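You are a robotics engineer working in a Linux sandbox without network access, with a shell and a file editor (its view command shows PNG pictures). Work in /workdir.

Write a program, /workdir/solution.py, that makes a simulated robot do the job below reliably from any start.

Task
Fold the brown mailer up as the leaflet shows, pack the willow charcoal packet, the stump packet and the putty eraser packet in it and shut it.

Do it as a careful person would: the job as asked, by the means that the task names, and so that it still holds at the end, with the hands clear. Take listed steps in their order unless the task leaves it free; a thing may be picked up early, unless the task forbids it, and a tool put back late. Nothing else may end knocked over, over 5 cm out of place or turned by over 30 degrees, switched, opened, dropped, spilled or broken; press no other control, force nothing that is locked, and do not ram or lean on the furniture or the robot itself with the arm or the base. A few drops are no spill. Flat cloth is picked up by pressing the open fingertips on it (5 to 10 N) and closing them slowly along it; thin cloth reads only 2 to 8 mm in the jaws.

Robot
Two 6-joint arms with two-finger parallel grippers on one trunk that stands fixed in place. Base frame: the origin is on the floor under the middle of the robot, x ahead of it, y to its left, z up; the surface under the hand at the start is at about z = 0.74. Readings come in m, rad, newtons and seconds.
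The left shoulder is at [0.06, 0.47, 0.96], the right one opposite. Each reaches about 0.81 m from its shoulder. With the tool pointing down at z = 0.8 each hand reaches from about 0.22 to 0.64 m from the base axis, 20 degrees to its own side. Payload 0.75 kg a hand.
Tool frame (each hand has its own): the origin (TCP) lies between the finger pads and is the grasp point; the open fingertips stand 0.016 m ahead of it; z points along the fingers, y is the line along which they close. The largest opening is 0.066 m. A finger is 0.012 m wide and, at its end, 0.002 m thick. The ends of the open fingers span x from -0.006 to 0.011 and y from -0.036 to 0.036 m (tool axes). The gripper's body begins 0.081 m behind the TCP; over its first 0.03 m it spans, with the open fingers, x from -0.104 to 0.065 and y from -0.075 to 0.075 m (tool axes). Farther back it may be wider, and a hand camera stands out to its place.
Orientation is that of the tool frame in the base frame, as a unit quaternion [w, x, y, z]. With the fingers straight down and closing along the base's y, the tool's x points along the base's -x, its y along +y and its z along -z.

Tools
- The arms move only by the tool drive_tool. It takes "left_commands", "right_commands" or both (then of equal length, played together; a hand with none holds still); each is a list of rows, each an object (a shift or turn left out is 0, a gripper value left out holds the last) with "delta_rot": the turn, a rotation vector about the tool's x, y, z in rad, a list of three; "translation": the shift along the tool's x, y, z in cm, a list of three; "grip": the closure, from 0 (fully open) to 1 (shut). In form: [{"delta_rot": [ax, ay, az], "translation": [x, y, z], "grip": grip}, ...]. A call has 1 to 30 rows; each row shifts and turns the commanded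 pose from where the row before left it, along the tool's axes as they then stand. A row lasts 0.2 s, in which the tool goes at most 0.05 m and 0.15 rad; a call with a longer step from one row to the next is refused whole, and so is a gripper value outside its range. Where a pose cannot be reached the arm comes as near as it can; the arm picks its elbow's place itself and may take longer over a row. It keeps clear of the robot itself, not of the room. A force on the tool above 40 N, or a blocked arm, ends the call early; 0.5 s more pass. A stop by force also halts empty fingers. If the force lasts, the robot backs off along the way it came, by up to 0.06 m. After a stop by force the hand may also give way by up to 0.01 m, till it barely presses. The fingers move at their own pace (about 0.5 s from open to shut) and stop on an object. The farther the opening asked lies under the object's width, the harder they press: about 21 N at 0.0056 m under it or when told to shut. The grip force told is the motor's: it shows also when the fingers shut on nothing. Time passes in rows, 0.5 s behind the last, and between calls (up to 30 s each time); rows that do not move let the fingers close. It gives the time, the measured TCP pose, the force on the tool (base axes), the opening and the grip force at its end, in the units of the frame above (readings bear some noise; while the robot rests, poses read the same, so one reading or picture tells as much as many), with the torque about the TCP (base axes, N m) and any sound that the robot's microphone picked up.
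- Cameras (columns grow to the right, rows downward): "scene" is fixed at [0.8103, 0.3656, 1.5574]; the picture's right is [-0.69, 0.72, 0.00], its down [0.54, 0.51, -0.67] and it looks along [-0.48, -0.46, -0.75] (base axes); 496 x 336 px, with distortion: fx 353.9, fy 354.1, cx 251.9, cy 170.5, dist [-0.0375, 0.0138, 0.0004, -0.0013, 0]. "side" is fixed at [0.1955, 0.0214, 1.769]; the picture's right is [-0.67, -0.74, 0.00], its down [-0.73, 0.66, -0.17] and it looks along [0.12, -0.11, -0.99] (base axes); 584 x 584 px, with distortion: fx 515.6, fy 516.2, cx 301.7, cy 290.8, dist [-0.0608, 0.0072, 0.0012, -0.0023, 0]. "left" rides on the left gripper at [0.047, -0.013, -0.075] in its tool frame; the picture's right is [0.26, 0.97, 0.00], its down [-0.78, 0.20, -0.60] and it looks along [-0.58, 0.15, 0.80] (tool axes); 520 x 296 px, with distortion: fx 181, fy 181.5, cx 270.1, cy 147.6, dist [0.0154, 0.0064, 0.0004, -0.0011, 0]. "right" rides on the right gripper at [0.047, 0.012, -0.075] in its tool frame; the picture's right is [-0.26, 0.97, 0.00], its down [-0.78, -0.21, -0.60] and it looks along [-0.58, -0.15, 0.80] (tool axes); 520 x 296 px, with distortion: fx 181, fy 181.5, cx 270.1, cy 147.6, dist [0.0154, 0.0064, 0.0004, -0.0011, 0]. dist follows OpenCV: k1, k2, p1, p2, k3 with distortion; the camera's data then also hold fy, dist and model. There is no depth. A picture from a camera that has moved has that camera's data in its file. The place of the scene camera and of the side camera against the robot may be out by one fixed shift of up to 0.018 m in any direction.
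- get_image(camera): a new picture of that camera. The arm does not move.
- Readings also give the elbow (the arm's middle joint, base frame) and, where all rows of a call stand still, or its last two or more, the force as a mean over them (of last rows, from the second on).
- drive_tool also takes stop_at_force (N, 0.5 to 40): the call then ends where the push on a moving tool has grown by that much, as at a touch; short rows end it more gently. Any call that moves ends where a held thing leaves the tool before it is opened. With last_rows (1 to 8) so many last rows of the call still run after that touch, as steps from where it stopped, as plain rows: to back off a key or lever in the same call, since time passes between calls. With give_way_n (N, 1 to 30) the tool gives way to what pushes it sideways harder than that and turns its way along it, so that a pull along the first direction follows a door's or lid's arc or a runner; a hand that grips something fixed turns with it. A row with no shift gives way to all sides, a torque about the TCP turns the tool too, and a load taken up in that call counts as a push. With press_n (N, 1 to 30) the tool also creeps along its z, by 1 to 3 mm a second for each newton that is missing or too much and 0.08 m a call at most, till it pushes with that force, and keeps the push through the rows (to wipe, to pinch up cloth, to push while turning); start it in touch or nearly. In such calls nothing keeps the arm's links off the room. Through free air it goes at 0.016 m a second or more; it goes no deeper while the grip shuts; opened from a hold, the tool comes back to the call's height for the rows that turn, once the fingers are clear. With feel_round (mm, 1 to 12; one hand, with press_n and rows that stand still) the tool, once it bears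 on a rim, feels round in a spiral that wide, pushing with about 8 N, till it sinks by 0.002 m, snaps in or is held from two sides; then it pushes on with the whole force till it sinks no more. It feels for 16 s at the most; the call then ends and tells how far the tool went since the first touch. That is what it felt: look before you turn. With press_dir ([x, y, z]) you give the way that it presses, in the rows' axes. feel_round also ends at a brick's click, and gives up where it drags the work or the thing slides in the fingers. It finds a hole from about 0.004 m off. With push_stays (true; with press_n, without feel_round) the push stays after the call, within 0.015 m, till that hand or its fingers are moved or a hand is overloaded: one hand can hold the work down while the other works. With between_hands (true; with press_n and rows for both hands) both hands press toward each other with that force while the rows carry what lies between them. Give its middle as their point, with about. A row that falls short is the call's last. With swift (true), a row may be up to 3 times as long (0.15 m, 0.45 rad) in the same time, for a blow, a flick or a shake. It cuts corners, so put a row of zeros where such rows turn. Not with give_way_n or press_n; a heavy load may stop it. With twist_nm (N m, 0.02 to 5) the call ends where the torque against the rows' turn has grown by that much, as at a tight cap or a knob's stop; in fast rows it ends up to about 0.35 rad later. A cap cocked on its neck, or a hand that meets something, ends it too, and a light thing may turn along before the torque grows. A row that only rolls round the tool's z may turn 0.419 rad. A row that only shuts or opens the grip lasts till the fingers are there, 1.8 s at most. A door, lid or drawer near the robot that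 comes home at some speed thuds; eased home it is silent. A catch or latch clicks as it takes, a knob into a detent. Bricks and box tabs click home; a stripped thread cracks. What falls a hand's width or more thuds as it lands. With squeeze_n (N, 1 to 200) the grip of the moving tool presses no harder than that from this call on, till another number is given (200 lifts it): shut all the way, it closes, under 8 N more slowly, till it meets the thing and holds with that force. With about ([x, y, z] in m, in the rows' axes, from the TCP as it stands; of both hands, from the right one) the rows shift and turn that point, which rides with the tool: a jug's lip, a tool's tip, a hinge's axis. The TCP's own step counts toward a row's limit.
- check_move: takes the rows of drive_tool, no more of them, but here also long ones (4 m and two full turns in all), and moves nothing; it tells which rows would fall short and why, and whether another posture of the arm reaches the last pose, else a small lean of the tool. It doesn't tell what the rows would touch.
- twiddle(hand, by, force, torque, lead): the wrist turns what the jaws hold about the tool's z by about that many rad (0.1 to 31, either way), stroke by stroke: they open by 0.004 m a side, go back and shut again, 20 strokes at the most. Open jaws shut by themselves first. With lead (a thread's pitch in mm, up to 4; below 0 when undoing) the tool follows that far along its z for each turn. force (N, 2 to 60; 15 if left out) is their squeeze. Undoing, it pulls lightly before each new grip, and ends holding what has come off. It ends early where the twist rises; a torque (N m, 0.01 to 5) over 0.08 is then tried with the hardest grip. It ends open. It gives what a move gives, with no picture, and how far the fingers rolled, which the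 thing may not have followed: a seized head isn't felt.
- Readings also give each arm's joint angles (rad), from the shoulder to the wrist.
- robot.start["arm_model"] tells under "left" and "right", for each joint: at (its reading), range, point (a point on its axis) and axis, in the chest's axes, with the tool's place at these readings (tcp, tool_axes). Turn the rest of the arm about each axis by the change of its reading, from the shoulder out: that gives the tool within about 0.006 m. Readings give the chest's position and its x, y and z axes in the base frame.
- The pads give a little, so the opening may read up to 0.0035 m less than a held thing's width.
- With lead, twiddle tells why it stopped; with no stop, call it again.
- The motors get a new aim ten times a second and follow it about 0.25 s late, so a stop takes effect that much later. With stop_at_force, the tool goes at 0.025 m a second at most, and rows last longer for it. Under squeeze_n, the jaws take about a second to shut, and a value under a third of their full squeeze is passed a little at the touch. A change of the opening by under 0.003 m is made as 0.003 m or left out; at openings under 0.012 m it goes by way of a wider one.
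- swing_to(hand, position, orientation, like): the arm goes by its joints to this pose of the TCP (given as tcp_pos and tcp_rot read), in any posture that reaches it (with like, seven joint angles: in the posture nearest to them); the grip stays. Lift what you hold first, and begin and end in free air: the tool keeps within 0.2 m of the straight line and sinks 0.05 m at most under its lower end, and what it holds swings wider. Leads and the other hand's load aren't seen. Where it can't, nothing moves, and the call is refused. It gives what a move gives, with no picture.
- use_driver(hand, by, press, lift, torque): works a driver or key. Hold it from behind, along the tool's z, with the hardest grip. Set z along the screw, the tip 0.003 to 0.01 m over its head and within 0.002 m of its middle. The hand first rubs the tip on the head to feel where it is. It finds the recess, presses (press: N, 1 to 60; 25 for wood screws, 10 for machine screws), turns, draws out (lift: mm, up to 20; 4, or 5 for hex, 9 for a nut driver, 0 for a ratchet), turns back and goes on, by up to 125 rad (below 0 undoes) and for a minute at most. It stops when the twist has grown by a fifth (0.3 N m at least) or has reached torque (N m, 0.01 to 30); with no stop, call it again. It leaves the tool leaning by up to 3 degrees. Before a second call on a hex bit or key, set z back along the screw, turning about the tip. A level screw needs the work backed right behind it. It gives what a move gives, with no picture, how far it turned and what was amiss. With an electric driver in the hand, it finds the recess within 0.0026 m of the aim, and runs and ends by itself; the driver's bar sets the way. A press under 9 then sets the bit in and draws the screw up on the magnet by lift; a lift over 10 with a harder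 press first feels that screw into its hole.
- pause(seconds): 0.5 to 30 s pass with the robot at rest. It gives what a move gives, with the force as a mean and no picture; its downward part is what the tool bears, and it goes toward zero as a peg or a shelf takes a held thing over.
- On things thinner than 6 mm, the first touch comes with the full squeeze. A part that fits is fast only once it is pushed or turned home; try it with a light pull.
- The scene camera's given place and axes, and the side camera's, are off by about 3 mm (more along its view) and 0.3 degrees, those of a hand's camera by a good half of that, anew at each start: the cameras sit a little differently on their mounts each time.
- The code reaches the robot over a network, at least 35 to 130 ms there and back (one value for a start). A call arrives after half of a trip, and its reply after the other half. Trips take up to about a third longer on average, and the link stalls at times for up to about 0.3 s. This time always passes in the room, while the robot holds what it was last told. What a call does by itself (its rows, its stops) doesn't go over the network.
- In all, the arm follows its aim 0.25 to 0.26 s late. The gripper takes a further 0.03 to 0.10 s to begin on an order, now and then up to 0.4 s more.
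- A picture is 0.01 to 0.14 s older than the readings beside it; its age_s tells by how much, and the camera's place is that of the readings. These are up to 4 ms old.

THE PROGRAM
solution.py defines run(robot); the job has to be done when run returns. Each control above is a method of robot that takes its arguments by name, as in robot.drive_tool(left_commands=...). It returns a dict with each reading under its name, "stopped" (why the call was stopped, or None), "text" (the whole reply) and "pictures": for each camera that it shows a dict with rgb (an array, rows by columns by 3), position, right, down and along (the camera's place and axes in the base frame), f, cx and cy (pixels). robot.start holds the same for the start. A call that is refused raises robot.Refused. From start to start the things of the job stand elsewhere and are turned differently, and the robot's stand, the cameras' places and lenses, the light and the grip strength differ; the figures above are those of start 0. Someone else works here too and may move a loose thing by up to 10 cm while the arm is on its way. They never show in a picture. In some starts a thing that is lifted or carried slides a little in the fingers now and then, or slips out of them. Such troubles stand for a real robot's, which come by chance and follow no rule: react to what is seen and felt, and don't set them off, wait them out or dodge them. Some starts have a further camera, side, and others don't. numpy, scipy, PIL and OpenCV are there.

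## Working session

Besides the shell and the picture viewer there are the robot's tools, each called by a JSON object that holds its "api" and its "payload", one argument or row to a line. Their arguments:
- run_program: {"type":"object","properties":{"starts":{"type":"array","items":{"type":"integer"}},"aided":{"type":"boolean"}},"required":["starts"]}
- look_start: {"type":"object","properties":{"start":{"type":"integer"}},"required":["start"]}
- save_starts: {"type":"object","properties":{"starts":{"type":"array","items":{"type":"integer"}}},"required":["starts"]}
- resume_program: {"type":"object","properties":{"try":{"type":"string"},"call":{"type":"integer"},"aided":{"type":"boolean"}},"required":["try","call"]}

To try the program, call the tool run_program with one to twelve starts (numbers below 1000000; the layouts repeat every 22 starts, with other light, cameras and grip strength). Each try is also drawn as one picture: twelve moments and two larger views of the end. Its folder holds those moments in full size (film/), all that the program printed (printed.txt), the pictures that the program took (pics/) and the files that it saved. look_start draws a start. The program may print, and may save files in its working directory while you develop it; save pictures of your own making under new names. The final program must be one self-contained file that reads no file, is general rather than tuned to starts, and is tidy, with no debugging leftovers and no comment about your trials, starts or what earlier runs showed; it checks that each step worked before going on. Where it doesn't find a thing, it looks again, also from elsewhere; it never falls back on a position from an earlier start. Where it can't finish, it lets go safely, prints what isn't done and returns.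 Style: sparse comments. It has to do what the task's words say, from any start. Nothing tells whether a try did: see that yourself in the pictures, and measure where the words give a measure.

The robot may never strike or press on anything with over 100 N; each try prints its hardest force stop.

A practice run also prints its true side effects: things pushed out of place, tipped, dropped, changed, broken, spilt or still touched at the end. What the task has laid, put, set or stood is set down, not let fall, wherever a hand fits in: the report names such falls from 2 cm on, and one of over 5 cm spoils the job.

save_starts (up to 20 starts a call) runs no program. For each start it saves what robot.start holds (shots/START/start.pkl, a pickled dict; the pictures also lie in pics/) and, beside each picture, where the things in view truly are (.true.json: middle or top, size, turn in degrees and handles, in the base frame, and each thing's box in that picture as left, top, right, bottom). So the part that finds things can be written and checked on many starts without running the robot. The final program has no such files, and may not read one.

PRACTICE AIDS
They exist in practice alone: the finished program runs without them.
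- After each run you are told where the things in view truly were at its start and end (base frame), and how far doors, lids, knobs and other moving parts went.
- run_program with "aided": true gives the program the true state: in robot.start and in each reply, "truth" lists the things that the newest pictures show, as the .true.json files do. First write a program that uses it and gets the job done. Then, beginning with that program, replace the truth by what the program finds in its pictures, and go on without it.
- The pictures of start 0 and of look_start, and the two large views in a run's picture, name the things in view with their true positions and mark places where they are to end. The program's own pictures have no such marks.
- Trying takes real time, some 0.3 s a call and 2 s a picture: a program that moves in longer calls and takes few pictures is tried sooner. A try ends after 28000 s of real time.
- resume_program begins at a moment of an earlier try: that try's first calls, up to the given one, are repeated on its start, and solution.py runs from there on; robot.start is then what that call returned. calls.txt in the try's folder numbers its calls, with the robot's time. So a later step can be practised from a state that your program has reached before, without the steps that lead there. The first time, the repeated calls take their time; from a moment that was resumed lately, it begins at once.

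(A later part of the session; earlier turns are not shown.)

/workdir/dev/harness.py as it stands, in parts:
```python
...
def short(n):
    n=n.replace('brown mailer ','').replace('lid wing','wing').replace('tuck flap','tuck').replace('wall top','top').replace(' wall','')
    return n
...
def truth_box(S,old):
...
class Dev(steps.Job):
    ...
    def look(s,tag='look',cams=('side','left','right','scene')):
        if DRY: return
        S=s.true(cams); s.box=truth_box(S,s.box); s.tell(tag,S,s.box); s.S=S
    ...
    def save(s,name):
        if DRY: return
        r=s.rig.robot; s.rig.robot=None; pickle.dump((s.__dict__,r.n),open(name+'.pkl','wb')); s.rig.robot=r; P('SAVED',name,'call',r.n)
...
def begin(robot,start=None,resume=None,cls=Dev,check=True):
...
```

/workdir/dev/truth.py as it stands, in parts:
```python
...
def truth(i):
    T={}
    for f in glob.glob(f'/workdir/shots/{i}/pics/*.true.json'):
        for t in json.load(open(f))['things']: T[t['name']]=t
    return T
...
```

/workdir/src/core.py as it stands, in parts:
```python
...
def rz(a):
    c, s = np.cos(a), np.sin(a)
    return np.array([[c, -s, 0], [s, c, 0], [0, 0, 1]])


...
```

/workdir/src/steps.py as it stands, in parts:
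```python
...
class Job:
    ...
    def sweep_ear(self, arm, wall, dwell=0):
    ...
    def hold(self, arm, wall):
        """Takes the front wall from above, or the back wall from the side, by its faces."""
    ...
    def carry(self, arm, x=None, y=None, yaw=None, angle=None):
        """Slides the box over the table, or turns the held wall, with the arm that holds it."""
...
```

```bash
cd /workdir; cat src/core.py src/model.py
```

```text
import numpy as np
from scipy.spatial.transform import Rotation

# Lengths are in mm, angles in degrees, except joint angles (rad).
TABLE = 740.0
UP = np.array([0.0, 0.0, 1.0])
OPEN = 66.0
FINGERTIP = np.array([4.0, 0.0, 16.0])
UPPER_ARM, ELBOW_SKEW, FOREARM, HAND = 305.85, 0.19595, 300.0, 199.7
FLANGE = np.array([[0.0, 0, 1], [0, 1, 0], [-1, 0, 0]])


class Trouble(Exception):
    pass


def turn(vector):
    return Rotation.from_rotvec(vector).as_matrix()


def turn_of(matrix):
    return Rotation.from_matrix(matrix).as_rotvec()


def rx(a):
    c, s = np.cos(a), np.sin(a)
    return np.array([[1, 0, 0], [0, c, -s], [0, s, c]])


def ry(a):
    c, s = np.cos(a), np.sin(a)
    return np.array([[c, 0, s], [0, 1, 0], [-s, 0, c]])


def rz(a):
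    c, s = np.cos(a), np.sin(a)
    return np.array([[c, -s, 0], [s, c, 0], [0, 0, 1]])


def cos(degrees):
    return np.cos(np.radians(degrees))


def sin(degrees):
    return np.sin(np.radians(degrees))


def wrap(degrees, period=360):
    return (degrees + period / 2) % period - period / 2


def lean(azimuth, tilt, roll=0, skew=0):
    """Fingers tilted from straight down toward azimuth, and by skew to its left; roll 0 has the camera below."""
    azimuth, tilt, roll, skew = np.radians([azimuth, tilt, roll, skew])
    return rz(azimuth) @ ry(-tilt) @ rx(skew) @ np.diag([-1.0, 1, -1]) @ rz(roll)


class Arm:
    """Kinematics of one arm, with its calibration and a feed-forward for joint friction and sag."""

    def __init__(self, name, reply):
        self.name = name
        self.side = 1 if name == "left" else -1
        self.shoulder = np.array([60.0, 470.0 * self.side, 960.0])
        self.offsets, self.shift = np.zeros(6), np.zeros(3)
        self.read(reply)
        self.opening = OPEN
        self.heading, self.pressing = np.zeros(6), False
        self.sync()

    def read(self, reply):
        j, s = reply[self.name + "_joint angles"], -self.side
        self.q = np.array([s * j[0], j[1], j[3], s * j[4], j[5], s * j[6]])
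        self.rounding = 1000 * np.array(reply[self.name + "_tcp_pos"]) - self.forward(self.q)[0]
        self.width = 1000 * reply[self.name + "_gripper_width"]

    def sync(self):
        self.q_aim, self.bias = self.q.copy(), np.zeros(6)
        self.q_sent = self.q + self.lag(self.q)

    def anchor(self):
        """After a move through free air: takes up what is left between the hand and its aim."""
        self.q_aim, self.bias = self.q.copy(), self.q_sent - self.q - self.lag(self.q)

    def forward(self, q):
        upper = rz(q[0]) @ ry(q[1])
        fore = upper @ ry(q[2] - np.pi / 2)
        wrist = self.shoulder + upper @ ry(ELBOW_SKEW)[:, 2] * UPPER_ARM + fore[:, 0] * FOREARM
        hand = fore @ rx(q[3]) @ ry(q[4]) @ rx(q[5])
        return wrist + hand[:, 0] * HAND, hand @ FLANGE

    def lag(self, q):
        elbow, wrist = UPPER_ARM * np.sin(q[1] + ELBOW_SKEW) / 1000, FOREARM * np.sin(q[1] + q[2]) / 1000
        rising = np.array([2, 0.5 - 31 * elbow, 11 - 52 * wrist, 4.5, 2.6, 1])
        falling = np.array([-2, -14.5 - 93 * elbow, 3 - 80 * wrist, -4.5, -7.3, -1])
        return (rising + falling + self.heading * (rising - falling)) / 2000

    def pose(self, q):
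        """Where the point between the fingertips truly is at the joint readings q."""
        p, R = self.forward(q + self.offsets)
        return p + self.shift + R @ FINGERTIP, R

    def now(self):
        p, R = self.pose(self.q)
        return p + self.rounding, R

    def aim(self):
        return self.pose(self.q_aim)

    def joints(self, p, R):
        w = p - self.shift - R @ FINGERTIP - R[:, 2] * HAND - self.shoulder
        d = np.linalg.norm(w)
        if not 150 < d < 599:
            raise Trouble(f"the {self.name} arm cannot reach {np.round(p)}")
        q0 = np.arctan2(w[1], w[0])
        q1 = np.arctan2(np.hypot(w[0], w[1]), w[2]) - ELBOW_SKEW
        q1 -= np.arccos((UPPER_ARM ** 2 + d * d - FOREARM ** 2) / (2 * UPPER_ARM * d))
        q2 = np.pi + ELBOW_SKEW - np.arccos((UPPER_ARM ** 2 + FOREARM ** 2 - d * d) / (2 * UPPER_ARM * FOREARM))
        M = (rz(q0) @ ry(q1 + q2 - np.pi / 2)).T @ R @ FLANGE.T
        q = np.array([q0, q1, q2, np.arctan2(M[1, 0], -M[2, 0]), np.arccos(np.clip(M[0, 0], -1, 1)),
                      np.arctan2(M[0, 1], M[0, 2])]) - self.offsets
        if max(abs(q[3]), abs(q[5])) > 3.04 or not 0.12 < q[4] < 2.18 or q[1] > 1.21:
            raise Trouble(f"the {self.name} arm cannot reach {np.round(p)} with its joints at {np.round(q, 2)}")
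        return q

    def reaches(self, p, R):
        try:
            self.joints(p, R)
            return True
        except Trouble:
            return False

    def row(self, q, opening):
        self.heading = np.clip(self.heading + (q - self.q_aim) / 0.001, -1, 1)
        if self.pressing:
            self.heading[1] = 1
        p0, R0 = self.forward(self.q_sent)
        self.q_aim, self.q_sent = q, q + self.lag(q) + self.bias
        p, R = self.forward(self.q_sent)
        row = {"translation": (R0.T @ (p - p0) / 10).tolist(), "delta_rot": turn_of(R0.T @ R).tolist()}
        if opening != self.opening:
            self.opening = opening
            row["grip"] = float(np.clip(1 - opening / OPEN, 0, 1))
        return row


class Rig:
    """Moves the arms along paths of (point between the fingertips, orientation)."""

    def __init__(self, robot):
        self.robot = robot
        self.left, self.right = Arm("left", robot.start), Arm("right", robot.start)

    def call(self, control, **arguments):
        reply = getattr(self.robot, control)(**arguments)
        self.left.read(reply)
        self.right.read(reply)
        return reply

    def play(self, arm, joints, opening=None, **options):
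        openings = np.broadcast_to(arm.opening if opening is None else opening, len(joints))
        for i in range(0, len(joints), 30):
            rows = [arm.row(q, w) for q, w in zip(joints[i:i + 30], openings[i:])]
            reply = self.call("drive_tool", **{arm.name + "_commands": rows}, **options)
            (p, R), (p_aim, R_aim) = arm.now(), arm.aim()
            if reply["stopped"] or np.linalg.norm(p - p_aim) > 25 or np.linalg.norm(turn_of(R.T @ R_aim)) > 0.15:
                arm.sync()
                raise Trouble(f"the {arm.name} arm was held up: {reply['stopped']}")

    def move(self, arm, *way, step=25.0, opening=None, **options):
        """Straight lines through the poses of way, at step mm a row; an orientation of None is kept."""
        (p0, R0), joints = arm.aim(), []
        for p, R in way:
            R = R0 if R is None else R
            spin = turn_of(R0.T @ R)
            n = int(max(1, np.ceil(np.linalg.norm(p - p0) / step - 1e-3), np.ceil(np.linalg.norm(spin) / 0.11)))
            joints += [arm.joints(p0 + (p - p0) * k / n, R0 @ turn(spin * k / n)) for k in range(1, n + 1)]
            p0, R0 = p, R
        if np.abs(np.diff([arm.q_aim] + joints, axis=0)).max() > 0.7:
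            raise Trouble(f"the {arm.name} wrist would have to flip")
        self.play(arm, joints, opening, **options)

    def swing(self, arm, *way, opening=None):
        """Through the poses of way by the joints, for free air."""
        q0, joints = arm.q_aim, []
        for p, R in way:
            q = arm.joints(p, R)
            poses = [arm.forward(q0 + (q - q0) * t) for t in np.linspace(0, 1, 21)]
            pace = max(max(np.linalg.norm(b[0] - a[0]) / 36, np.linalg.norm(turn_of(a[1].T @ b[1])) / 0.125)
                       for a, b in zip(poses, poses[1:]))
            n = int(max(np.ceil(20 * pace), np.ceil(np.abs(q - q0).max() / 0.25), 1))
            joints += [q0 + (q - q0) * k / n for k in range(1, n + 1)]
            q0 = q
        self.play(arm, joints, opening)

    def jaws(self, arm, opening, squeeze=200, rows=3):
        self.play(arm, [arm.q_aim] * rows, opening, squeeze_n=squeeze)

    def settle(self, arm, within=1.0):
        """Takes out what friction has left between the hand and its aim."""
        p_aim = arm.aim()[0]
        for _ in range(3):
            p, R = arm.now()
            if np.linalg.norm(p - p_aim) < within:
                break
            arm.anchor()
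            self.play(arm, [arm.joints(p_aim - arm.rounding, R)] * 2)
from core import *

# The blank, flat: u runs from the front wall to the lid, v to the left. Each panel has its
# parent, a point on its crease, the way in which it leaves that crease, and its outline.
CARD = 2.8


def both_halves(half):
    return half + [(u, -v) for u, v in half[::-1]]


PANELS = {
    "base": (None, (0, 0), (1, 0), both_halves([(-51.5, 88.3), (51.5, 88.3)])),
    "front": ("base", (-51.5, 0), (-1, 0), both_halves([(-115, 85), (-51.5, 85)])),
    "back": ("base", (51.5, 0), (1, 0), both_halves([(51.5, 85), (114.5, 85)])),
    "lid": ("back", (114.5, 0), (1, 0), both_halves([(114.5, 77.1), (214.3, 77.1)])),
    "tuck": ("lid", (214.3, 0), (1, 0), both_halves([(214.3, 72.3), (252, 72.3), (262, 69.6), (269, 62.3), (272, 52)])),
}
EAR = [(55, 85), (55, 133), (96, 133), (110.5, 110), (111, 85)]
for _name, _s in (("left", 1), ("right", -1)):
    for _panel, _parent, _v, _outline in (
            ("front ear", "front", 85, [(-u, v) for u, v in EAR]),
            ("back ear", "back", 85, EAR),
            ("wing", "lid", 77.1, [(118, 77.1), (118, 82), (125, 98), (137, 113), (150, 125), (162, 131.7),
                                   (187.7, 131.7), (207.5, 77.1)]),
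            ("outer", "base", 88.3, [(-53, 88.3), (-53, 151.25), (53, 151.25), (53, 88.3)]),
            ("top", _name + " outer", 151.25, [(-51, 151.25), (-51, 158.1), (51, 158.1), (51, 151.25)]),
            ("inner", _name + " top", 158.1, [(-49, 158.1), (-46.5, 220), (46.5, 220), (49, 158.1)])):
        PANELS[f"{_name} {_panel}"] = (_parent, (0, _s * _v), (0, _s), [(u, _s * v) for u, v in _outline])


class Mailer:
    """Where the blank's base lies and how far each crease is folded."""

    def __init__(self, x, y, yaw, angles=None):
        self.x, self.y, self.yaw = x, y, yaw
        self.angles = dict.fromkeys(PANELS, 0.0) if angles is None else dict(angles)

    def folded(self, angles):
        return Mailer(self.x, self.y, self.yaw, {**self.angles, **angles})

    def axes(self):
        return rz(np.radians(self.yaw))

    def at(self, u, v, z=0.0):
        return np.array([self.x, self.y, TABLE]) + self.axes() @ [u, v, z]

    def local(self, p):
        return (p - self.at(0, 0)) @ self.axes()

    def lean(self, azimuth, tilt, roll=0, skew=0, side=1):
        return self.axes() @ lean(side * azimuth, tilt, side * roll, side * skew)

    def frames(self):
        """For each panel (R, t): its point (u, v) of the flat blank, h over its middle plane, is at R (u, v, h) + t."""
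        frames = {"base": (self.axes(), self.at(0, 0, CARD / 2))}
        for name, (parent, pivot, out, _) in PANELS.items():
            if parent:
                R, t = frames[parent]
                fold = ry(-np.radians(self.angles[name]) * out[0]) if out[0] else rx(np.radians(self.angles[name]) * out[1])
                pivot = np.array([*pivot, 0.0])
                frames[name] = (R @ fold, t + R @ (pivot - fold @ pivot))
        return frames

    def on(self, panel, u, v, h=0.0):
        R, t = self.frames()[panel]
        return R @ [u, v, h] + t


def spring_back(fold):
    """The angle at which a crease stays after a fold."""
    return max(0.0, 0.535 * (fold - 10.5))
```

```bash
cd /workdir; cat src/steps.py; cat dev/harness.py; cat solution.py; cat dev/dry.py
```

```text
from core import *
from model import *


def toward(R, way):
    """The unit vector along the jaws' line that points most nearly along way."""
    return R[:, 1] * np.sign(R[:, 1] @ way)


# How each hand is held for a step: azimuth, tilt, roll and skew, as for the left side of the blank.
ATTITUDE = {
    "left": {"front ear": (-90, 45, 90), "back ear": (-75, 55, 90), "side": (-90, 42, -90), "roll": (90, 13, -4), "hold front": (40, 180)},
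    "right": {"front ear": (-100, 35, 60), "back ear": (-75, 55, 90), "side": (-90, 42, -90), "roll": (90, 18, -8), "hold front": (42, 0), "hold back": (70, 0)},
}


class Job:
    def __init__(self, rig):
        self.rig, self.left, self.right = rig, rig.left, rig.right
        self.box = None

    def expect(self, angles):
        self.box = self.box.folded(angles)

    def park(self, arm):
        self.rig.swing(arm, (np.array([260.0, 600.0 * arm.side, 960.0]), lean(30 * arm.side, 10)))

    def rise(self, arm, height=120, back=0, opening=None):
        p, R = arm.aim()
        p = p - R[:, 2] * back
        self.rig.move(arm, (p, R), (np.r_[p[:2], max(p[2], TABLE + height)], R), opening=opening)

    def drag(self, goal, depth=12):
        arm, box = self.left, self.box
        R = box.lean(0, 0)
        self.rig.swing(arm, (box.at(0, 0, 90), R), opening=OPEN)
        self.rig.move(arm, (box.at(0, 0, 12), R))
        self.rig.settle(arm)
        self.rig.move(arm, (box.at(0, 0, CARD - depth), R), step=3)
        way = []
        for t in np.linspace(0, 1, 9)[1:]:
            shift = min(1, 1.4 * t)
            m = Mailer(box.x + shift * (goal.x - box.x), box.y + shift * (goal.y - box.y), box.yaw + t * (goal.yaw - box.yaw))
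            way.append((m.at(0, 0, CARD - depth), m.lean(0, 0)))
        self.rig.move(arm, *way, step=8)
        self.box = Mailer(goal.x, goal.y, goal.yaw, box.angles)
        self.rig.move(arm, (self.box.at(0, 0, 12), None), step=5)
        self.rise(arm)

    def pinch_ear(self, wall, depth=6, tilt=3.6):
        """Starts the fold of a left ear that lies flat: one fingertip at its edge, the other on top by its crease."""
        arm, rig, box = self.left, self.rig, self.box
        u, inward = 76 if wall == "back" else -76, -box.axes()[:, 1]
        R = box.lean(-90, tilt, -90)
        p = box.at(u, 137.5) + toward(R, inward) * OPEN / 2
        rig.swing(arm, (p + UP * 70, R), opening=OPEN)
        arm.pressing = True
        rig.move(arm, (p + UP * 25, R), (p + UP * 8, R), step=9)
        arm.anchor()
        rig.move(arm, (p - UP * 0.2, R), step=3)
        self.tips("down")
        rig.jaws(arm, 50, rows=1)
        self.tips("50")
        rig.move(arm, (p - UP * depth, R), step=3)
        rig.jaws(arm, 0, squeeze=7, rows=1)
        self.tips("squeezed")
        width, tip = arm.width, arm.now()[0] + toward(R, inward) * arm.width / 2
        tip[2] = TABLE + CARD - depth

        def turned(a, lift=0):
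            R = box.lean(-90, -a, -90)
            return tip + (48 - width) * (UP * sin(a) + inward * (1 - cos(a))) + UP * lift - toward(R, inward) * width / 2, R

        rig.move(arm, *[turned(a) for a in (-2, 0, 2, *range(5, 46, 5))])
        self.tips("45")
        arm.pressing = False
        rig.jaws(arm, 60, rows=1)
        rig.move(arm, turned(38, 16), turned(15, 45), turned(0, 90), step=15)
        self.expect({f"left {wall} ear": 17})

    def raise_wall(self, wall):
        """Takes the wall's left ear by its faces and turns the wall up with it."""
        arm, rig, box = self.left, self.rig, self.box
        ear, (u, skew, top) = f"left {wall} ear", (80, 30, 80) if wall == "back" else (-78, 0, 45)

        def grasp(a):
            R, t = box.folded({wall: a, ear: 45}).frames()[ear]
            return R @ [u, 85 + 24, 0] + t, R @ lean(-90 - skew, 90, -90)

        p, R = grasp(0)
        aside = box.axes() @ [0, 35, 0]
        rig.swing(arm, (p + aside + UP * 90, R), opening=36)
        rig.move(arm, (p + aside + UP * 2, R))
        rig.settle(arm)
        rig.move(arm, (p + UP, R), step=8)
        rig.jaws(arm, 0, rows=1)
        self.note("ear held")
        rig.move(arm, *[grasp(a) for a in np.linspace(0, top, 13)[1:]], step=15)
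        self.note("wall up")
        rig.move(arm, *[grasp(a) for a in np.linspace(top, spring_back(top) + 3, 7)[1:]], step=15)
        rig.jaws(arm, 36, rows=1)
        self.rise(arm, back=70)
        self.expect({wall: spring_back(top)})

    def fold_wall(self, wall, cycles=1, dwell=0):
        """Takes the wall's left ear by its faces and lays the wall right over, so that it springs back to upright."""
        arm, rig, box = self.left, self.rig, self.box
        ear, (g, skew, roll) = f"left {wall} ear", (1, 39, 90) if wall == "back" else (-1, 42, -90)

        def grasp(a, skew=skew):
            R, t = box.folded({wall: a, ear: np.interp(a, [0, 30, 60, 100, 155], [50, 40, 30, 0, -30])}).frames()[ear]
            return R @ [87 * g, 108, 0] + t - UP * np.interp(a, [30, 90], [0, 1.5]), R @ lean(-90 - g * skew, 90, roll)

        start = box.angles[wall]
        p, R = grasp(start)
        aside = box.axes() @ [0, 38, 0]
        rig.swing(arm, (p + aside + UP * 70, grasp(start, skew - 15)[1]), opening=36)
        rig.move(arm, (p + aside + UP * 2, R))
        rig.settle(arm)
        rig.move(arm, (p + UP, R), step=8)
        rig.jaws(arm, 0, rows=1)
        rig.move(arm, *[grasp(a) for a in np.linspace(start, 90, 14)[1:]], step=15)
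        for _ in range(cycles):
            rig.move(arm, *[grasp(a) for a in np.linspace(90, 152, 11)[1:]], step=15)
            for _ in range(dwell):
                rig.call("pause", seconds=30)
            self.note("over")
            rig.move(arm, *[grasp(a) for a in np.linspace(152, 90, 11)[1:]], step=15)
        rig.jaws(arm, 30, rows=1)
        self.note("let go")
        p, R = arm.aim()
        rig.move(arm, (p - R[:, 2] * 40, R), (p - R[:, 2] * 60 + aside * 2, R))
        self.expect({wall: 85})

    def sweep_ear(self, arm, wall, dwell=0):
        rig, box, s = self.rig, self.box, arm.side
        panel, g = f"{arm.name} {wall} ear", 1 if wall == "back" else -1
        R = box.lean(*ATTITUDE[arm.name][wall + " ear"], side=s)

        def push(a, radius=37):
            return box.folded({panel: a}).on(panel, g * np.interp(a, [50, 95], [80, 66]), s * (85 + radius), -4), R

        p = push(-25)[0]
        away = box.axes() @ [0, s * 70, 45]
        rig.swing(arm, (p + away + box.axes() @ [0, s * 30, 40], R), opening=0)
        rig.move(arm, (p + away, R), (p + away / 4, R))
        arm.anchor()
        rig.move(arm, (p, R), *[push(a) for a in range(-15, 151, 11)], step=8)
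        for _ in range(dwell):
            rig.call("pause", seconds=30)
        self.note("ear")
        rig.move(arm, *[push(a) for a in range(140, 49, -15)], step=10)
        p = push(50)[0]
        rig.move(arm, (p + away, R), (p + away + box.axes() @ [0, s * 30, 40], R))
        self.expect({panel: 73})

    def lift(self, holder, height):
        p, R = holder.aim()
        self.rig.move(holder, (p + UP * height, R), step=6)

    def raise_side(self, arm):
        rig, box, s = self.rig, self.box, arm.side
        inward, R = box.axes() @ [0, -s, 0], box.lean(*ATTITUDE[arm.name]["side"], side=s)

        def hook(a, ahead=2.0):
            m = box.folded({arm.name + " outer": a})
            slope = a + box.angles[arm.name + " top"] + box.angles[arm.name + " inner"]
            tip = m.on(arm.name + " inner", -25, s * 220, -1.4) + R[:, 2] * 22
            if slope > 48:
                tip = m.on(arm.name + " inner", -25, s * 198, -1.4)
            p = tip + inward * ahead + toward(R, inward) * 22
            return p + UP * max(0, TABLE + 7 - tip[2]), R

        holder = self.right if s > 0 else self.left
        self.lift(holder, 26)
        p = hook(0, -34)[0]
        rig.swing(arm, (p + UP * 110, R), opening=44)
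        rig.move(arm, (p + UP * 14, R))
        arm.anchor()
        rig.move(arm, (p, R), step=5)
        self.tips("before", cams=("side", arm.name))
        rig.move(arm, hook(0), hook(10), step=6)
        self.lift(holder, -26)
        self.tips("hooked", cams=("side", arm.name))
        rig.move(arm, *[hook(a) for a in np.linspace(12, 96, 22)], step=10)
        self.note("side up")
        rig.move(arm, *[hook(a) for a in range(88, 39, -8)], step=15)
        self.rise(arm, back=50)
        self.expect({arm.name + " outer": 42})

    def roll_side(self, arm):
        """One finger pushes the inner wall over and down, the other comes down outside, and the jaws close."""
        rig, box, s = self.rig, self.box, arm.side
        inward = box.axes() @ [0, -s, 0]
        roll, skew, u = ATTITUDE[arm.name]["roll"]
        R = box.lean(-90, 0, roll, skew, side=s)

        def inner(p, opening=48):
            return p - toward(R, inward) * opening / 2, R

        def behind(a):
            return box.folded({arm.name + " outer": a}).on(arm.name + " inner", u, s * 200, -10)

        start = box.angles[arm.name + " outer"]
        p = inner(behind(start) - inward * 34)[0]
        rig.swing(arm, (p + UP * 70, R), opening=48)
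        rig.move(arm, (p, R))
        arm.anchor()
        rig.move(arm, *[inner(behind(a)) for a in np.linspace(start, 84, 8)], step=10)
        rig.move(arm, *[inner(box.at(u, s * (85 + 39 * cos(a)), 65 + 37 * sin(a))) for a in range(100, 181, 10)], step=6)
        rig.move(arm, inner(box.at(u, s * 46, 20)), inner(box.at(u, s * 46, 9)), step=6)
        self.tab("down", arm.name)
        gaps = np.array([44, 40, 36, 32, 28, 24, 20, 16])
        rig.play(arm, [arm.joints(*inner(box.at(u, s * (92 - w), 9), w)) for w in gaps], gaps, squeeze_n=15)
        p = box.at(u, s * 85.5, 9)
        rig.move(arm, (p, R), step=1, opening=0)
        rig.jaws(arm, 0, squeeze=21)
        self.tab("shut", arm.name)
        rig.jaws(arm, 0, squeeze=6, rows=1)
        rig.move(arm, *[(p, box.lean(-90, -tilt, roll, skew, side=s)) for tilt in (3, 6, 9, 9)])
        self.tab("tilted", arm.name)
        rig.jaws(arm, 24, rows=1)
        self.tab("open", arm.name)
        self.expect({arm.name + " outer": 90, arm.name + " top": 90, arm.name + " inner": 90,
                     arm.name + " front ear": 90, arm.name + " back ear": 90, "front": 88})
        rig.move(arm, (p - R[:, 2] * 40, R), (box.at(u, s * 85, 82), R))
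        rig.jaws(arm, 0, rows=1)
        rig.settle(arm)
        arm.pressing = True
        rig.move(arm, (box.at(u, s * 84, 59), R), step=3)
        self.tab("pressed", arm.name)
        arm.pressing = False
        self.rise(arm, back=70)

    def hold(self, arm, wall):
        """Takes the front wall from above, or the back wall from the side, by its faces."""
        rig, box = self.rig, self.box
        tilt, roll = ATTITUDE[arm.name]["hold " + wall]
        g, v, height, depth = (1, 70, 44, 85) if wall == "back" else (-1, 42, 45, 40)
        R, t = box.frames()[wall]
        p, R = R @ [g * (51.5 + height), v * arm.side, 0] + t, R @ ry(g * np.pi / 2) @ lean(-90 * arm.side, tilt, roll * arm.side)
        rig.swing(arm, (p - R[:, 2] * (depth + 20) + UP * 50, R), opening=44)
        rig.move(arm, (p - R[:, 2] * depth, R))
        arm.anchor()
        rig.move(arm, (p, R), step=15)
        rig.jaws(arm, 0, rows=4)
        self.held = wall

    def let_go(self, arm):
        self.rig.jaws(arm, 36)
        (p, R), depth = arm.aim(), 85 if self.held == "back" else 40
        self.rig.move(arm, (p - R[:, 2] * depth, R), (p - R[:, 2] * (depth + 20) + UP * 50, R))

    def carry(self, arm, x=None, y=None, yaw=None, angle=None):
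        """Slides the box over the table, or turns the held wall, with the arm that holds it."""
        box, wall, (p, R) = self.box, self.held, arm.aim()
        R0, t0 = box.frames()[wall]
        old = np.array([box.x, box.y, box.yaw, box.angles[wall]])
        new, way = np.array([a if b is None else b for a, b in zip(old, (x, y, yaw, angle))]), []
        for *place, angle in np.linspace(old, new, 5)[1:]:
            self.box = Mailer(*place, {**box.angles, wall: angle})
            R1, t1 = self.box.frames()[wall]
            way.append((R1 @ R0.T @ (p - t0) + t1, R1 @ R0.T @ R))
        self.rig.move(arm, *way, step=10)
"dev rig: logging, checkpoints, truth-based look, offline dry run with clearances"
import sys,os,pickle,inspect; sys.path[:0]=['/workdir/src','/workdir/dev']
from core import *
from model import *
import steps
np.set_printoptions(precision=1,suppress=True,linewidth=220)
CAL={6:{'left':([0.04,0.42,-0.7,0.18,-3.28,-2.7],[-15.09,1.08,-0.98]),'right':([1.44,0.3,-0.1,-4.99,1.08,-0.71],[2.44,4.93,0.41])},
 3:{'left':([0.05,-0.01,0.19,1.28,3.12,0.12],[9.11,-3.2,-0.99]),'right':([0.42,0.11,0.13,-0.85,1.24,3.24],[6.71,-0.31,1.72])}}
_log=[None]
def P(*a):
    if _log[0] is None: _log[0]=open('log.txt','w')
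    print(*a,file=_log[0],flush=True)
def short(n):
    n=n.replace('brown mailer ','').replace('lid wing','wing').replace('tuck flap','tuck').replace('wall top','top').replace(' wall','')
    return n
PIVOT={'front':(-51.5,0),'back':(51.5,0),'lid':(114.5,0),'tuck':(214.3,0)}
for n,s in (('left',1),('right',-1)):
    PIVOT.update({n+' front ear':(-83.7,s*85),n+' back ear':(83.7,s*85),n+' wing':(162.85,s*77.1),n+' outer':(0,s*88.3),n+' top':(0,s*151.25),n+' inner':(0,s*158.1)})
class Spy:
    "counts and logs the calls"
    def __init__(s,robot,n=0,check=True): s.r=robot; s.n=n; s.start=robot.start; s.Refused=robot.Refused; s.check=check; s.t=0; s.truth={}; s.last=None
    def __getattr__(s,name):
        if name.startswith('__'): raise AttributeError(name)
        def f(**k):
            if name=='drive_tool' and s.check:
                c=s.r.check_move(**{a:b for a,b in k.items() if a.endswith('commands')}); s.n+=1
                if c['text']!='every row is in reach': P('  CHECK',s.n,c['text'][:300])
            o=getattr(s.r,name)(**k); s.n+=1
            if name!='get_image':
                s.t=o.get('t',s.t); s.last=o
                t=[l for l in o['text'].split('\n') if l and not l.startswith(('left','right','chest','t:','stops so'))]
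                if t or o['stopped']: P('  call',s.n,str(t or o['stopped'])[:250])
            else: s.truth={short(t['name']):t for t in o.get('truth',[])}
            return o
        return f
def truth_box(S,old):
    m=S.get('brown mailer'); ang={k:t['now'] for k,t in S.items() if k in PANELS and 'now' in t}
    A=dict(old.angles) if old else dict.fromkeys(PANELS,0.0); A.update(ang); M=Mailer(0,0,0,A); F=M.frames()
    a=[];x=[]
    if m: a.append([0,0]); x.append(m['centre'][:2])
    for k in ang:
        p=PANELS[k][0]; ok=True
        while p!='base': ok&=p in ang; p=PANELS[p][0]
        if ok: a.append((F[k][0]@[*PIVOT[k],0]+F[k][1])[:2]); x.append(S[k]['pivot'][:2])
    if len(a)<3: return Mailer(old.x,old.y,old.yaw,A)
    a=np.array(a)@[1,1j]; x=1000*np.array(x)@[1,1j]; yaw=np.angle(((x-x.mean())*(a-a.mean()).conj()).sum()); c=x.mean()-np.exp(1j*yaw)*a.mean()
    return Mailer(c.real,c.imag,np.degrees(yaw),A)
def show(b,S=None): return '(%.0f %.0f %.1f) '%(b.x,b.y,b.yaw)+' '.join('%s=%.0f%s'%(k.replace('left ','L').replace('right ','R').replace('front ear','fe').replace('back ear','be'),a,'?' if S and k not in S else '') for k,a in b.angles.items() if abs(a)>1.7)
class Dev(steps.Job):
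    notes=True
    def true(s,cams):
        S={}
        for c in cams: s.rig.robot.get_image(camera=c); S.update(s.rig.robot.truth)
        return S
    def tell(s,tag,S,b):
        m=S.get('brown mailer',{}); o=s.rig.robot.last or {}
        P(tag,'#%d t%.0f'%(s.rig.robot.n,s.rig.robot.t),show(b,S),'z',m.get('centre',[0,0,0])[2],'tilt',m.get('tilt'))
    def look(s,tag='look',cams=('side','left','right','scene')):
        if DRY: return
        S=s.true(cams); s.box=truth_box(S,s.box); s.tell(tag,S,s.box); s.S=S
    def note(s,tag,cams=('side','left','right','scene')):
        if DRY or not s.notes: return
        S=s.true(cams); b=truth_box(S,s.box); s.tell('  '+tag,S,b)
        P('     ',*[f'{a.name} at {b.local(a.now()[0])} err {(a.now()[0]-a.aim()[0])@b.axes()} w {a.width:.1f};' for a in (s.left,s.right)])
    def tips(s,tag,arm=None,cams=('left',)):
        if DRY or not s.notes: return
        a=arm or s.left; S=s.true(cams); b=truth_box(S,s.box); p,R=a.now(); T=[b.local(p+k*R[:,1]*a.width/2) for k in (1,-1)]
        P('   ',tag,'#%d'%s.rig.robot.n,show(b,S),'tips',*T,'w %.1f'%a.width,'err',(p-a.aim()[0])@b.axes(),'F',s.rig.robot.last[a.name+'_contact_force'],s.rig.robot.last[a.name+'_grip_force'])
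    def tab(s,tag,h='left',cams=None):
        if DRY: return
        S=s.true(cams or (h,)); b=truth_box(S,s.box); a=s.left if h=='left' else s.right; A=[b.angles[f'{h} {k}'] for k in ('outer','top','inner')]
        P('  ',tag,'#%d'%s.rig.robot.n,np.array(A),'tab',b.local(b.on(h+' inner',0,a.side*222.1))[1:].round(2).tolist(),'w %.1f'%a.width,'at',b.local(a.now()[0]),'f/b %.0f %.0f'%(b.angles['front'],b.angles['back']),'tilt',S.get('brown mailer',{}).get('tilt'),[k for k in ('outer','top','inner') if f'{h} {k}' not in S] or '')
    def save(s,name):
        if DRY: return
        r=s.rig.robot; s.rig.robot=None; pickle.dump((s.__dict__,r.n),open(name+'.pkl','wb')); s.rig.robot=r; P('SAVED',name,'call',r.n)
DRY=False
def begin(robot,start=None,resume=None,cls=Dev,check=True):
    if resume:
        d,n=pickle.load(open('/workdir/runs/'+resume+'.pkl','rb')); J=cls.__new__(cls); J.__dict__.update(d); J.rig.robot=Spy(robot,n,check); J.left.pressing=J.right.pressing=False
        if DRY: robot.adopt(J)
        return J
    J=cls(Rig(Spy(robot,0,check)))
    if start in CAL:
        for a in (J.left,J.right): a.offsets=np.radians(CAL[start][a.name][0]); a.shift=np.array(CAL[start][a.name][1])
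    if DRY: robot.adopt(J); J.box=truth_box({short(t['name']):t for t in robot.start['truth']},None)
    return J
import sys; sys.path.insert(0,'/workdir/dev')
from harness import *
def run(robot):
    J=begin(robot,resume='053_start6/h'); L,R=J.left,J.right; rig=J.rig; c=('left',)
    J.roll_side(L); J.tab('end'); J.let_go(R); J.look(); J.save('j')
"kinematic dry run with clearances: python3 dev/dry.py START [script] [-v]"
import sys,os,pickle,runpy,inspect; sys.path[:0]=['/workdir/src','/workdir/dev']
import harness; harness.DRY=True
from harness import *
from truth import truth
from scipy.spatial import cKDTree as KD
def boxpts(x,y,z,st=7):
    g=[np.linspace(a,b,max(2,int(abs(b-a)/st)+1)) for a,b in (x,y,z)]; G=np.stack(np.meshgrid(*g,indexing='ij'),-1)
    m=np.zeros(G.shape[:3],bool); m[[0,-1]]=m[:,[0,-1]]=m[:,:,[0,-1]]=True; return G[m]
def body(side):
    B={'rail':boxpts((-35,25),(-75,75),(-97,-130)),'motor':boxpts((-32,32),(-36,36),(-130,-230),10),'lump':boxpts((-110,-55),(-25,25),(-100,-165)),'cam':boxpts((30,65),(-13*side-18,-13*side+18),(-88,-118))}
    return np.vstack(list(B.values()))-[4,0,0],sum([[k]*len(v) for k,v in B.items()],[])
BODY={'left':body(1),'right':body(-1)}
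def fingers(w):
    o=[]
    for b in np.r_[0:97:4]:
        x0,x1=-3-0.275*b,11+0.26*b; y0,y1=w/2+0.07*b,w/2+np.interp(b,[0,50,75,97],[2,22,26,30])
        o+=[(x-4,s*y,-b) for x in np.linspace(x0,x1,5) for y in (y0,y1) for s in (1,-1)]
    return np.array(o)
def panel_pts(name):
    import cv2
    O=np.array(PANELS[name][3],np.float32); lo,hi=O.min(0),O.max(0)
    G=[(u,v) for u in np.arange(lo[0],hi[0],4) for v in np.arange(lo[1],hi[1],4) if cv2.pointPolygonTest(O,(float(u),float(v)),False)>=0]
    for a,b in zip(O,np.roll(O,-1,0)): G+=list(np.linspace(a,b,int(np.linalg.norm(b-a)/3)+2))
    return np.c_[np.array(G),np.zeros(len(G))]
PP={n:panel_pts(n) for n in PANELS}
def links(a,q):
    up=rz(q[0])@ry(q[1]); e=a.shoulder+up@ry(ELBOW_SKEW)[:,2]*UPPER_ARM; w=e+(up@ry(q[2]-np.pi/2))[:,0]*FOREARM
    return np.vstack([np.linspace(a.shoulder,e,15),np.linspace(e,w,20)])
class Fake:
    class Refused(Exception): pass
    def __init__(s,i):
        s.start=pickle.load(open(f'/workdir/shots/{i}/start.pkl','rb')); T=truth(i); s.start['truth']=list(T.values()); s.t=0; s.rep={}; s.key=None; s.order=[]; s.fast=False
        K=[T[k] for k in T if 'packet' in k]; c=1000*np.mean([p['centre'] for p in K],0); s.board=(c,rz(np.radians(K[0]['yaw'])))
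    def adopt(s,J): s.J=J; s.A={a.name:a for a in (J.left,J.right)}; s.q={h:a.q.copy() for h,a in s.A.items()}; s.w={h:a.opening for h,a in s.A.items()}; s.queue={h:[] for h in s.A}; s.spy()
    def spy(s):
        row=Arm.row
        if hasattr(row,'orig'): row=row.orig
        def f(a,q,opening): s.queue[a.name].append((q,opening)); return row(a,q,opening)
        f.orig=row; Arm.row=f
    def out(s):
        o={'text':'','stopped':None,'t':s.t,'truth':s.start['truth'],'pictures':s.start['pictures']}
        for h,a in s.A.items():
            q=s.q[h]; g=-a.side; o[h+'_joint angles']=[g*q[0],q[1],0,q[2],g*q[3],q[4],g*q[5]]; o[h+'_tcp_pos']=a.forward(q)[0]/1000; o[h+'_contact_force']=[0,0,0]; o[h+'_gripper_width']=max(s.w[h],3)/1000
        return o
    def check_move(s,**k): return {'text':'every row is in reach'}
    def pause(s,seconds): return s.out()
    def get_image(s,camera): return s.out()
    def cloud(s,h):
        p,R=s.A[h].pose(s.q[h]); return BODY[h][0]@R.T+p,fingers(s.w[h])@R.T+p,links(s.A[h],s.q[h])
    def put(s,k,v,info=''):
        r=s.rep.setdefault(s.key,{})
        if k not in r or v<r[k][0]: r[k]=(v,info)
    def drive_tool(s,**k):
        st=[(f.function,f.lineno) for f in inspect.stack(0) if f.filename.endswith('steps.py')]
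        top=[f.lineno for f in inspect.stack(0) if f.function=='run'][:1]
        s.key=(top[0] if top else 0,'/'.join(f for f,_ in st[::-1]),st[-1][1] if '-v' in sys.argv and st else 0)
        F=s.J.box.frames() if s.J.box else {}; names=[n for n in F for _ in PP[n]]; tree=KD(np.vstack([PP[n]@F[n][0].T+F[n][1] for n in F])) if F else None
        for h in s.A:
            for r in k.get(h+'_commands',[]):
                assert np.linalg.norm(r['translation'])<=5 and np.linalg.norm(r['delta_rot'])<=0.15,('long row',s.key,r)
            o='left' if h=='right' else 'right'; ob,of,ol=s.cloud(o); t1,t2=KD(np.vstack([ob,of])),KD(ol)
            for q,w in s.queue[h]:
                s.q[h]=q.copy(); s.w[h]=float(w); s.t+=0.2; b,f,l=s.cloud(h); bf=np.vstack([b,f]); N=BODY[h][1]; at=s.J.box.local(s.A[h].pose(q)[0]).round() if F else ''
                s.put('hand',min(t1.query(bf[::2])[0].min(),t2.query(bf[::3])[0].min()-40,t1.query(l)[0].min()-40,t2.query(l)[0].min()-80),at)
                s.put('table',b[:,2].min()-TABLE,N[b[:,2].argmin()])
                d=lambda X:np.hypot(np.maximum(X[:,0]-177,0),np.maximum(X[:,2]-833,0)).min()
                s.put('platform',min(d(bf),d(l[15:])-35),at)
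                c,M=s.board; X=(bf-c)@M; s.put('board',np.linalg.norm(np.maximum(abs(X)-[70,130,8],0)*[1,1,1],axis=1).min(),at)
                s.put('leaflet',(648+0.68*np.maximum(0,bf[:,2]-TABLE-28)-bf[:,0]).min(),at)
                s.put('q4',np.degrees(q[4])); s.put('-q4',125-np.degrees(q[4])); s.put('roll',175-np.degrees(max(abs(q[3]),abs(q[5]))))
                s.put('near',np.linalg.norm(l[-1]-s.A[h].shoulder)-180); s.put('far',(599-np.linalg.norm(l[-1]-s.A[h].shoulder))*2)
                if tree:
                    dd,ii=tree.query(b,distance_upper_bound=15)
                    for j in np.argsort(dd)[:40]:
                        if dd[j]<15: s.put(f'{N[j]}>{names[ii[j]]}',dd[j]*1.6,at)
                    dd,ii=tree.query(f,distance_upper_bound=3)
                    for j in np.nonzero(dd<3)[0]: s.put('f>'+names[ii[j]],0)
            s.queue[h]=[]
        s.t+=0.7
        return s.out()
    def report(s,lim=20):
        for k,r in s.rep.items():
            t=[f'{n} {v:.0f} {i}' for n,(v,i) in r.items() if v<lim and not n.startswith('f>')]; f=[n[2:] for n in r if n.startswith('f>')]
            if t or f: print(k[0],k[1],k[2] or '','|','; '.join(t),'| touches',','.join(f))
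        print('time %.0f'%s.t)
if __name__=='__main__':
    os.makedirs('/tmp/dry',exist_ok=True); os.chdir('/tmp/dry'); F=Fake(int(sys.argv[1])); a=[x for x in sys.argv[2:] if x[0]!='-']
    try: runpy.run_path(a[0] if a else '/workdir/solution.py')['run'](F)
    finally: F.report()
```

```bash
cd /workdir; cat dev/truth.py dev/opt.py dev/search.py dev/plans.py; cat > /tmp/lay.py <<'E'
import sys; sys.path[:0]=['/workdir/src','/workdir/dev']
from harness import *
from truth import truth
for i in range(22):
    T=truth(i); b=truth_box({short(k):t for k,t in T.items()},None)
    K=[T[k] for k in T if 'packet' in k]; c=1000*np.mean([p['centre'] for p in K],0); y=K[0]['yaw']; M=rz(np.radians(y))
    C=np.array([c+M@[a*70,g*130,0] for a in(1,-1) for g in(1,-1)])[:,:2]; C=C[np.argsort(-C[:,1])]
    print(i,'blank %.0f %.0f %.0f'%(b.x,b.y,b.yaw),'board',c[:2].round(),'yaw',[round(k['yaw']) for k in K],'left corners',C[0].round(),C[1].round())
E
python3 /tmp/lay.py
```

```text
import json,glob,pickle,numpy as np
def truth(i):
    T={}
    for f in glob.glob(f'/workdir/shots/{i}/pics/*.true.json'):
        for t in json.load(open(f))['things']: T[t['name']]=t
    return T
def start(i): return pickle.load(open(f'/workdir/shots/{i}/start.pkl','rb'))
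"margins of pose lists"
import sys; sys.path[:0]=['/workdir/src','/workdir/dev']
from search import *
from functools import lru_cache
J0=Dev(R0()); ARM={'left':J0.left,'right':J0.right}; BB={h:BODY[h][0] for h in ARM}; FF={w:fingers(w) for w in range(0,67)}
def raw(a,p,R):
    w=p-R@FINGERTIP-R[:,2]*HAND-a.shoulder; d=np.linalg.norm(w)
    if not 100<d<605: return None,d
    q0=np.arctan2(w[1],w[0]); q1=np.arctan2(np.hypot(w[0],w[1]),w[2])-ELBOW_SKEW-np.arccos((UPPER_ARM**2+d*d-FOREARM**2)/(2*UPPER_ARM*d))
    q2=np.pi+ELBOW_SKEW-np.arccos((UPPER_ARM**2+FOREARM**2-d*d)/(2*UPPER_ARM*FOREARM)); M=(rz(q0)@ry(q1+q2-np.pi/2)).T@R@FLANGE.T
    return np.array([q0,q1,q2,np.arctan2(M[1,0],-M[2,0]),np.arccos(M[0,0]),np.arctan2(M[0,1],M[0,2])]),d
NAMES='q4 -q4 roll q1 far near table plat box fing'.split()
def tree(b,skip=()):
    F=b.frames(); return KD(np.vstack([PP[n]@F[n][0].T+F[n][1] for n in F if n not in skip]))
def marg(h,poses,T=None,TF=None,w=0):
    a=ARM[h]; o=[]; Q=[]
    for p,R in poses:
        q,d=raw(a,p,R)
        if q is None: return np.full(10,-99.)
        Q.append(q); q=np.degrees(q); X=BB[h]@R.T+p; W=p-R[:,2]*216
        o.append((q[4]-8,124-q[4],174-abs(q[[3,5]]).max(),3*(69.3-q[1]),599-d,(d-170)/2,X[:,2].min()-TABLE,min(np.hypot(np.maximum(X[:,0]-177,0),np.maximum(X[:,2]-833,0)).min()-10,np.hypot(max(W[0]-177,0),max(W[2]-833,0))-55),
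            min(40,T.query(X,distance_upper_bound=40)[0].min()) if T else 40,min(40,3*TF.query(FF[w]@R.T+p,distance_upper_bound=14)[0].min()) if TF else 40))
    o=np.min(o,0)
    if len(Q)>1 and abs(np.diff(Q,axis=0)).max()>2.6: o[2]=-50
    return o
def best(h,plan,cands,T=None,TF=None,w=0,top=1):
    out=[(marg(h,plan(c)).min(),c) for c in cands]; out.sort(key=lambda t:-t[0]); res=[]
    for m,c in out:
        if len(res)>=top and m<=res[top-1][0]: break
        k=marg(h,plan(c),T,TF,w); res.append((k.min(),c,NAMES[k.argmin()])); res.sort(key=lambda t:-t[0])
    return '; '.join('%.0f %s %s'%(m,n,c) for m,c,n in res[:top]).replace(', ',',')
"search hand attitudes for an op: kinematic margins over stations, then clearances"
import sys,pickle,itertools; sys.path[:0]=['/workdir/src','/workdir/dev']
from feas import *
import dry,steps
from dry import BODY,PP,KD,fingers
def margins(op,x,y,yaw,ang):
    J=Dev(R0()); J.box=Mailer(x,y,yaw).folded(ang); J.unpin=lambda:None; b=J.box
    try: op(J)
    except Trouble as e: return None
    Q=np.array([q for a,q in J.rig.Q]); d=np.degrees
    return (d(Q[:,4].min())-8,174-d(abs(Q[:,[3,5]]).max()),3*d(1.21-Q[:,1].max()),124-d(Q[:,4].max())),J.rig.Q,b
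def clear(Q,b,skip):
    F=b.frames(); N=[n for n in F if n not in skip for _ in PP[n]]; T=KD(np.vstack([PP[n]@F[n][0].T+F[n][1] for n in F if n not in skip])); best=(99,'')
    for a,q in Q[::2]:
        p,R=a.pose(q); X=BODY[a.name][0][::2]@R.T+p; d,i=T.query(X,distance_upper_bound=40); j=d.argmin()
        if d[j]<best[0]: best=(d[j],BODY[a.name][1][::2][j]+'>'+N[i[j]])
        if X[:,2].min()-TABLE<best[0]: best=(X[:,2].min()-TABLE,'table')
        pl=np.hypot(np.maximum(X[:,0]-177,0),np.maximum(X[:,2]-833,0)).min()
        if pl<best[0]: best=(pl,'platform')
    return best
def search(arm,key,op,cands,stations,ang,skip=(),top=6):
    out=[]
    for c in cands:
        steps.ATTITUDE[arm][key]=c; M=[]
        for s in stations:
            m=margins(op,*s,ang)
            if m is None: break
            M.append(m)
        else:
            k=np.min([m[0] for m in M],0); cl=clear(M[0][1],M[0][2],skip) if k.min()>4 else (0,''); out.append((min(k.min(),cl[0]),c,k,cl))
    out.sort(key=lambda t:-t[0]); print(arm,key,len(out))
    for o in out[:top]: print('   %.0f'%o[0],o[1],o[2].round(),'%.0f'%o[3][0],o[3][1])
    if out: steps.ATTITUDE[arm][key]=out[0][1]
pr=lambda *a:list(itertools.product(*a))

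def cloud(a,q,w=10):
    p,R=a.pose(q); return np.vstack([BODY[a.name][0][::2]@R.T+p,fingers(w)[::3]@R.T+p])
def apart(QA,QB):
    "least distance between two hands' pose lists"
    T=KD(np.vstack([cloud(a,q) for a,q in QA])); return min(T.query(cloud(a,q,40),distance_upper_bound=60)[0].min() for a,q in QB)
import sys; sys.path[:0]=['/workdir/src','/workdir/dev']
from opt import *
def rollplan(b,s,c):
    roll,skew,u,t0=c; inward=b.axes()@[0,-s,0]; n='left' if s>0 else 'right'
    def inner(p,tilt,o=48):
        R=b.lean(-90,tilt*t0/14,roll,skew,side=s); return p-steps.toward(R,inward)*o/2,R
    return [inner(b.folded({n+' outer':a}).on(n+' inner',u,s*200,-8),14) for a in (35,60,84)]+[inner(b.at(u,s*80,102),14),inner(b.at(u,s*54,65),8),inner(b.at(u,s*56,24),0,37),inner(b.at(u,s*80,24),0,10)]
0 blank 308 128 1 board [ 370. -278.] yaw [-179, -179, -179] left corners [ 438. -147.] [ 298. -149.]
1 blank 321 181 -3 board [ 512. -150.] yaw [99, 99, 99] left corners [629. -61.] [ 372. -102.]
2 blank 344 77 39 board [ 379. -287.] yaw [-89, -89, -89] left corners [ 508. -215.] [ 248. -219.]
3 blank 350 108 0 board [ 426. -297.] yaw [31, 31, 31] left corners [ 419. -150.] [ 299. -222.]
4 blank 397 272 29 board [ 434. -190.] yaw [-102, -102, -102] left corners [321. -95.] [ 576. -149.]
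5 blank 404 217 -2 board [ 379. -210.] yaw [8, 8, 8] left corners [430. -71.] [292. -91.]
6 blank 311 45 -0 board [ 464. -323.] yaw [-151, -151, -151] left corners [ 462. -175.] [ 340. -243.]
7 blank 399 201 22 board [ 429. -262.] yaw [97, 97, 97] left corners [ 550. -176.] [ 291. -208.]
8 blank 353 26 -38 board [ 419. -303.] yaw [94, 94, 94] left corners [ 544. -224.] [ 284. -242.]
9 blank 350 115 -1 board [ 472. -266.] yaw [128, 128, 128] left corners [ 531. -130.] [ 618. -241.]
10 blank 347 240 3 board [ 501. -151.] yaw [-18, -18, -18] left corners [474.  -5.] [607. -49.]
11 blank 404 123 5 board [ 425. -329.] yaw [-137, -137, -137] left corners [ 388. -186.] [ 285. -282.]
12 blank 353 142 -1 board [ 372. -260.] yaw [25, 25, 25] left corners [ 381. -112.] [ 254. -171.]
13 blank 403 254 3 board [ 498. -146.] yaw [-165, -165, -165] left corners [532.  -2.] [397. -39.]
14 blank 346 265 -7 board [ 494. -134.] yaw [-81, -81, -81] left corners [611. -44.] [355. -85.]
15 blank 351 236 -33 board [ 487. -223.] yaw [-175, -175, -175] left corners [545. -87.] [ 406. -100.]
16 blank 320 79 -10 board [ 444. -327.] yaw [171, 171, 171] left corners [ 395. -188.] [ 533. -210.]
17 blank 358 82 9 board [ 464. -330.] yaw [-31, -31, -31] left corners [ 471. -183.] [ 591. -255.]
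18 blank 331 278 -7 board [ 395. -108.] yaw [149, 149, 149] left corners [402.  39.] [522. -33.]
19 blank 404 131 13 board [ 390. -261.] yaw [-104, -104, -104] left corners [ 281. -162.] [ 533. -225.]
20 blank 447 237 12 board [ 479. -158.] yaw [-148, -148, -148] left corners [469. -11.] [351. -85.]
21 blank 397 260 26 board [ 439. -149.] yaw [77, 77, 77] left corners [328. -52.] [ 581. -110.]
```

```bash
cd /workdir; python3 - <<'E'
import sys; sys.path[:0]=['/workdir/dev']
from truth import truth
print([k for k in truth(18) if 'mailer' not in k])
E
cat > solution.py <<'E'
import sys; sys.path.insert(0,'/workdir/dev')
from harness import *
def run(robot):
    J=begin(robot,resume='059_start6/j'); L,R=J.left,J.right; rig=J.rig
    J.hold(L,'front'); J.look(); J.carry(L,385,130,-1,83); J.look()
    J.sweep_ear(R,'front'); J.look(); J.carry(L,angle=89); J.sweep_ear(R,'back'); J.look(); J.save('k')
E
python3 dev/dry.py 6
```

```text
['willow charcoal packet', 'stump packet', 'putty eraser packet', 'goods board']
5 hold  |  | touches left inner,left top,front
5 carry  |  | touches front,left inner,left front ear,left top,left outer
6 sweep_ear  | table 10 rail; q4 20 ; roll 20 ; rail>right wing 19 [-16. -86.  20.]; rail>right inner 13 [ 30. -55.  16.] | touches right front ear,right back ear
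6 carry  |  | touches front,left inner,left top
time 52
```

```bash
cd /workdir; python3 - <<'E'
import sys; sys.path[:0]=['/workdir/dev']
from truth import truth
print(truth(18)['goods board']); print(truth(18)['stump packet'])
E
```

```text
{'name': 'goods board', 'centre': [0.395, -0.108, 0.749], 'size': [0.14, 0.26, 0.018], 'yaw': 149.0, 'tilt': 0, 'foot_top_z': [0.74, 0.758], 'box': [-12, -12, 159, 94]}
{'name': 'stump packet', 'centre': [0.395, -0.108, 0.766], 'size': [0.105, 0.036, 0.016], 'yaw': 149.0, 'tilt': 0, 'foot_top_z': [0.758, 0.774], 'box': [26, -9, 84, 65]}
```

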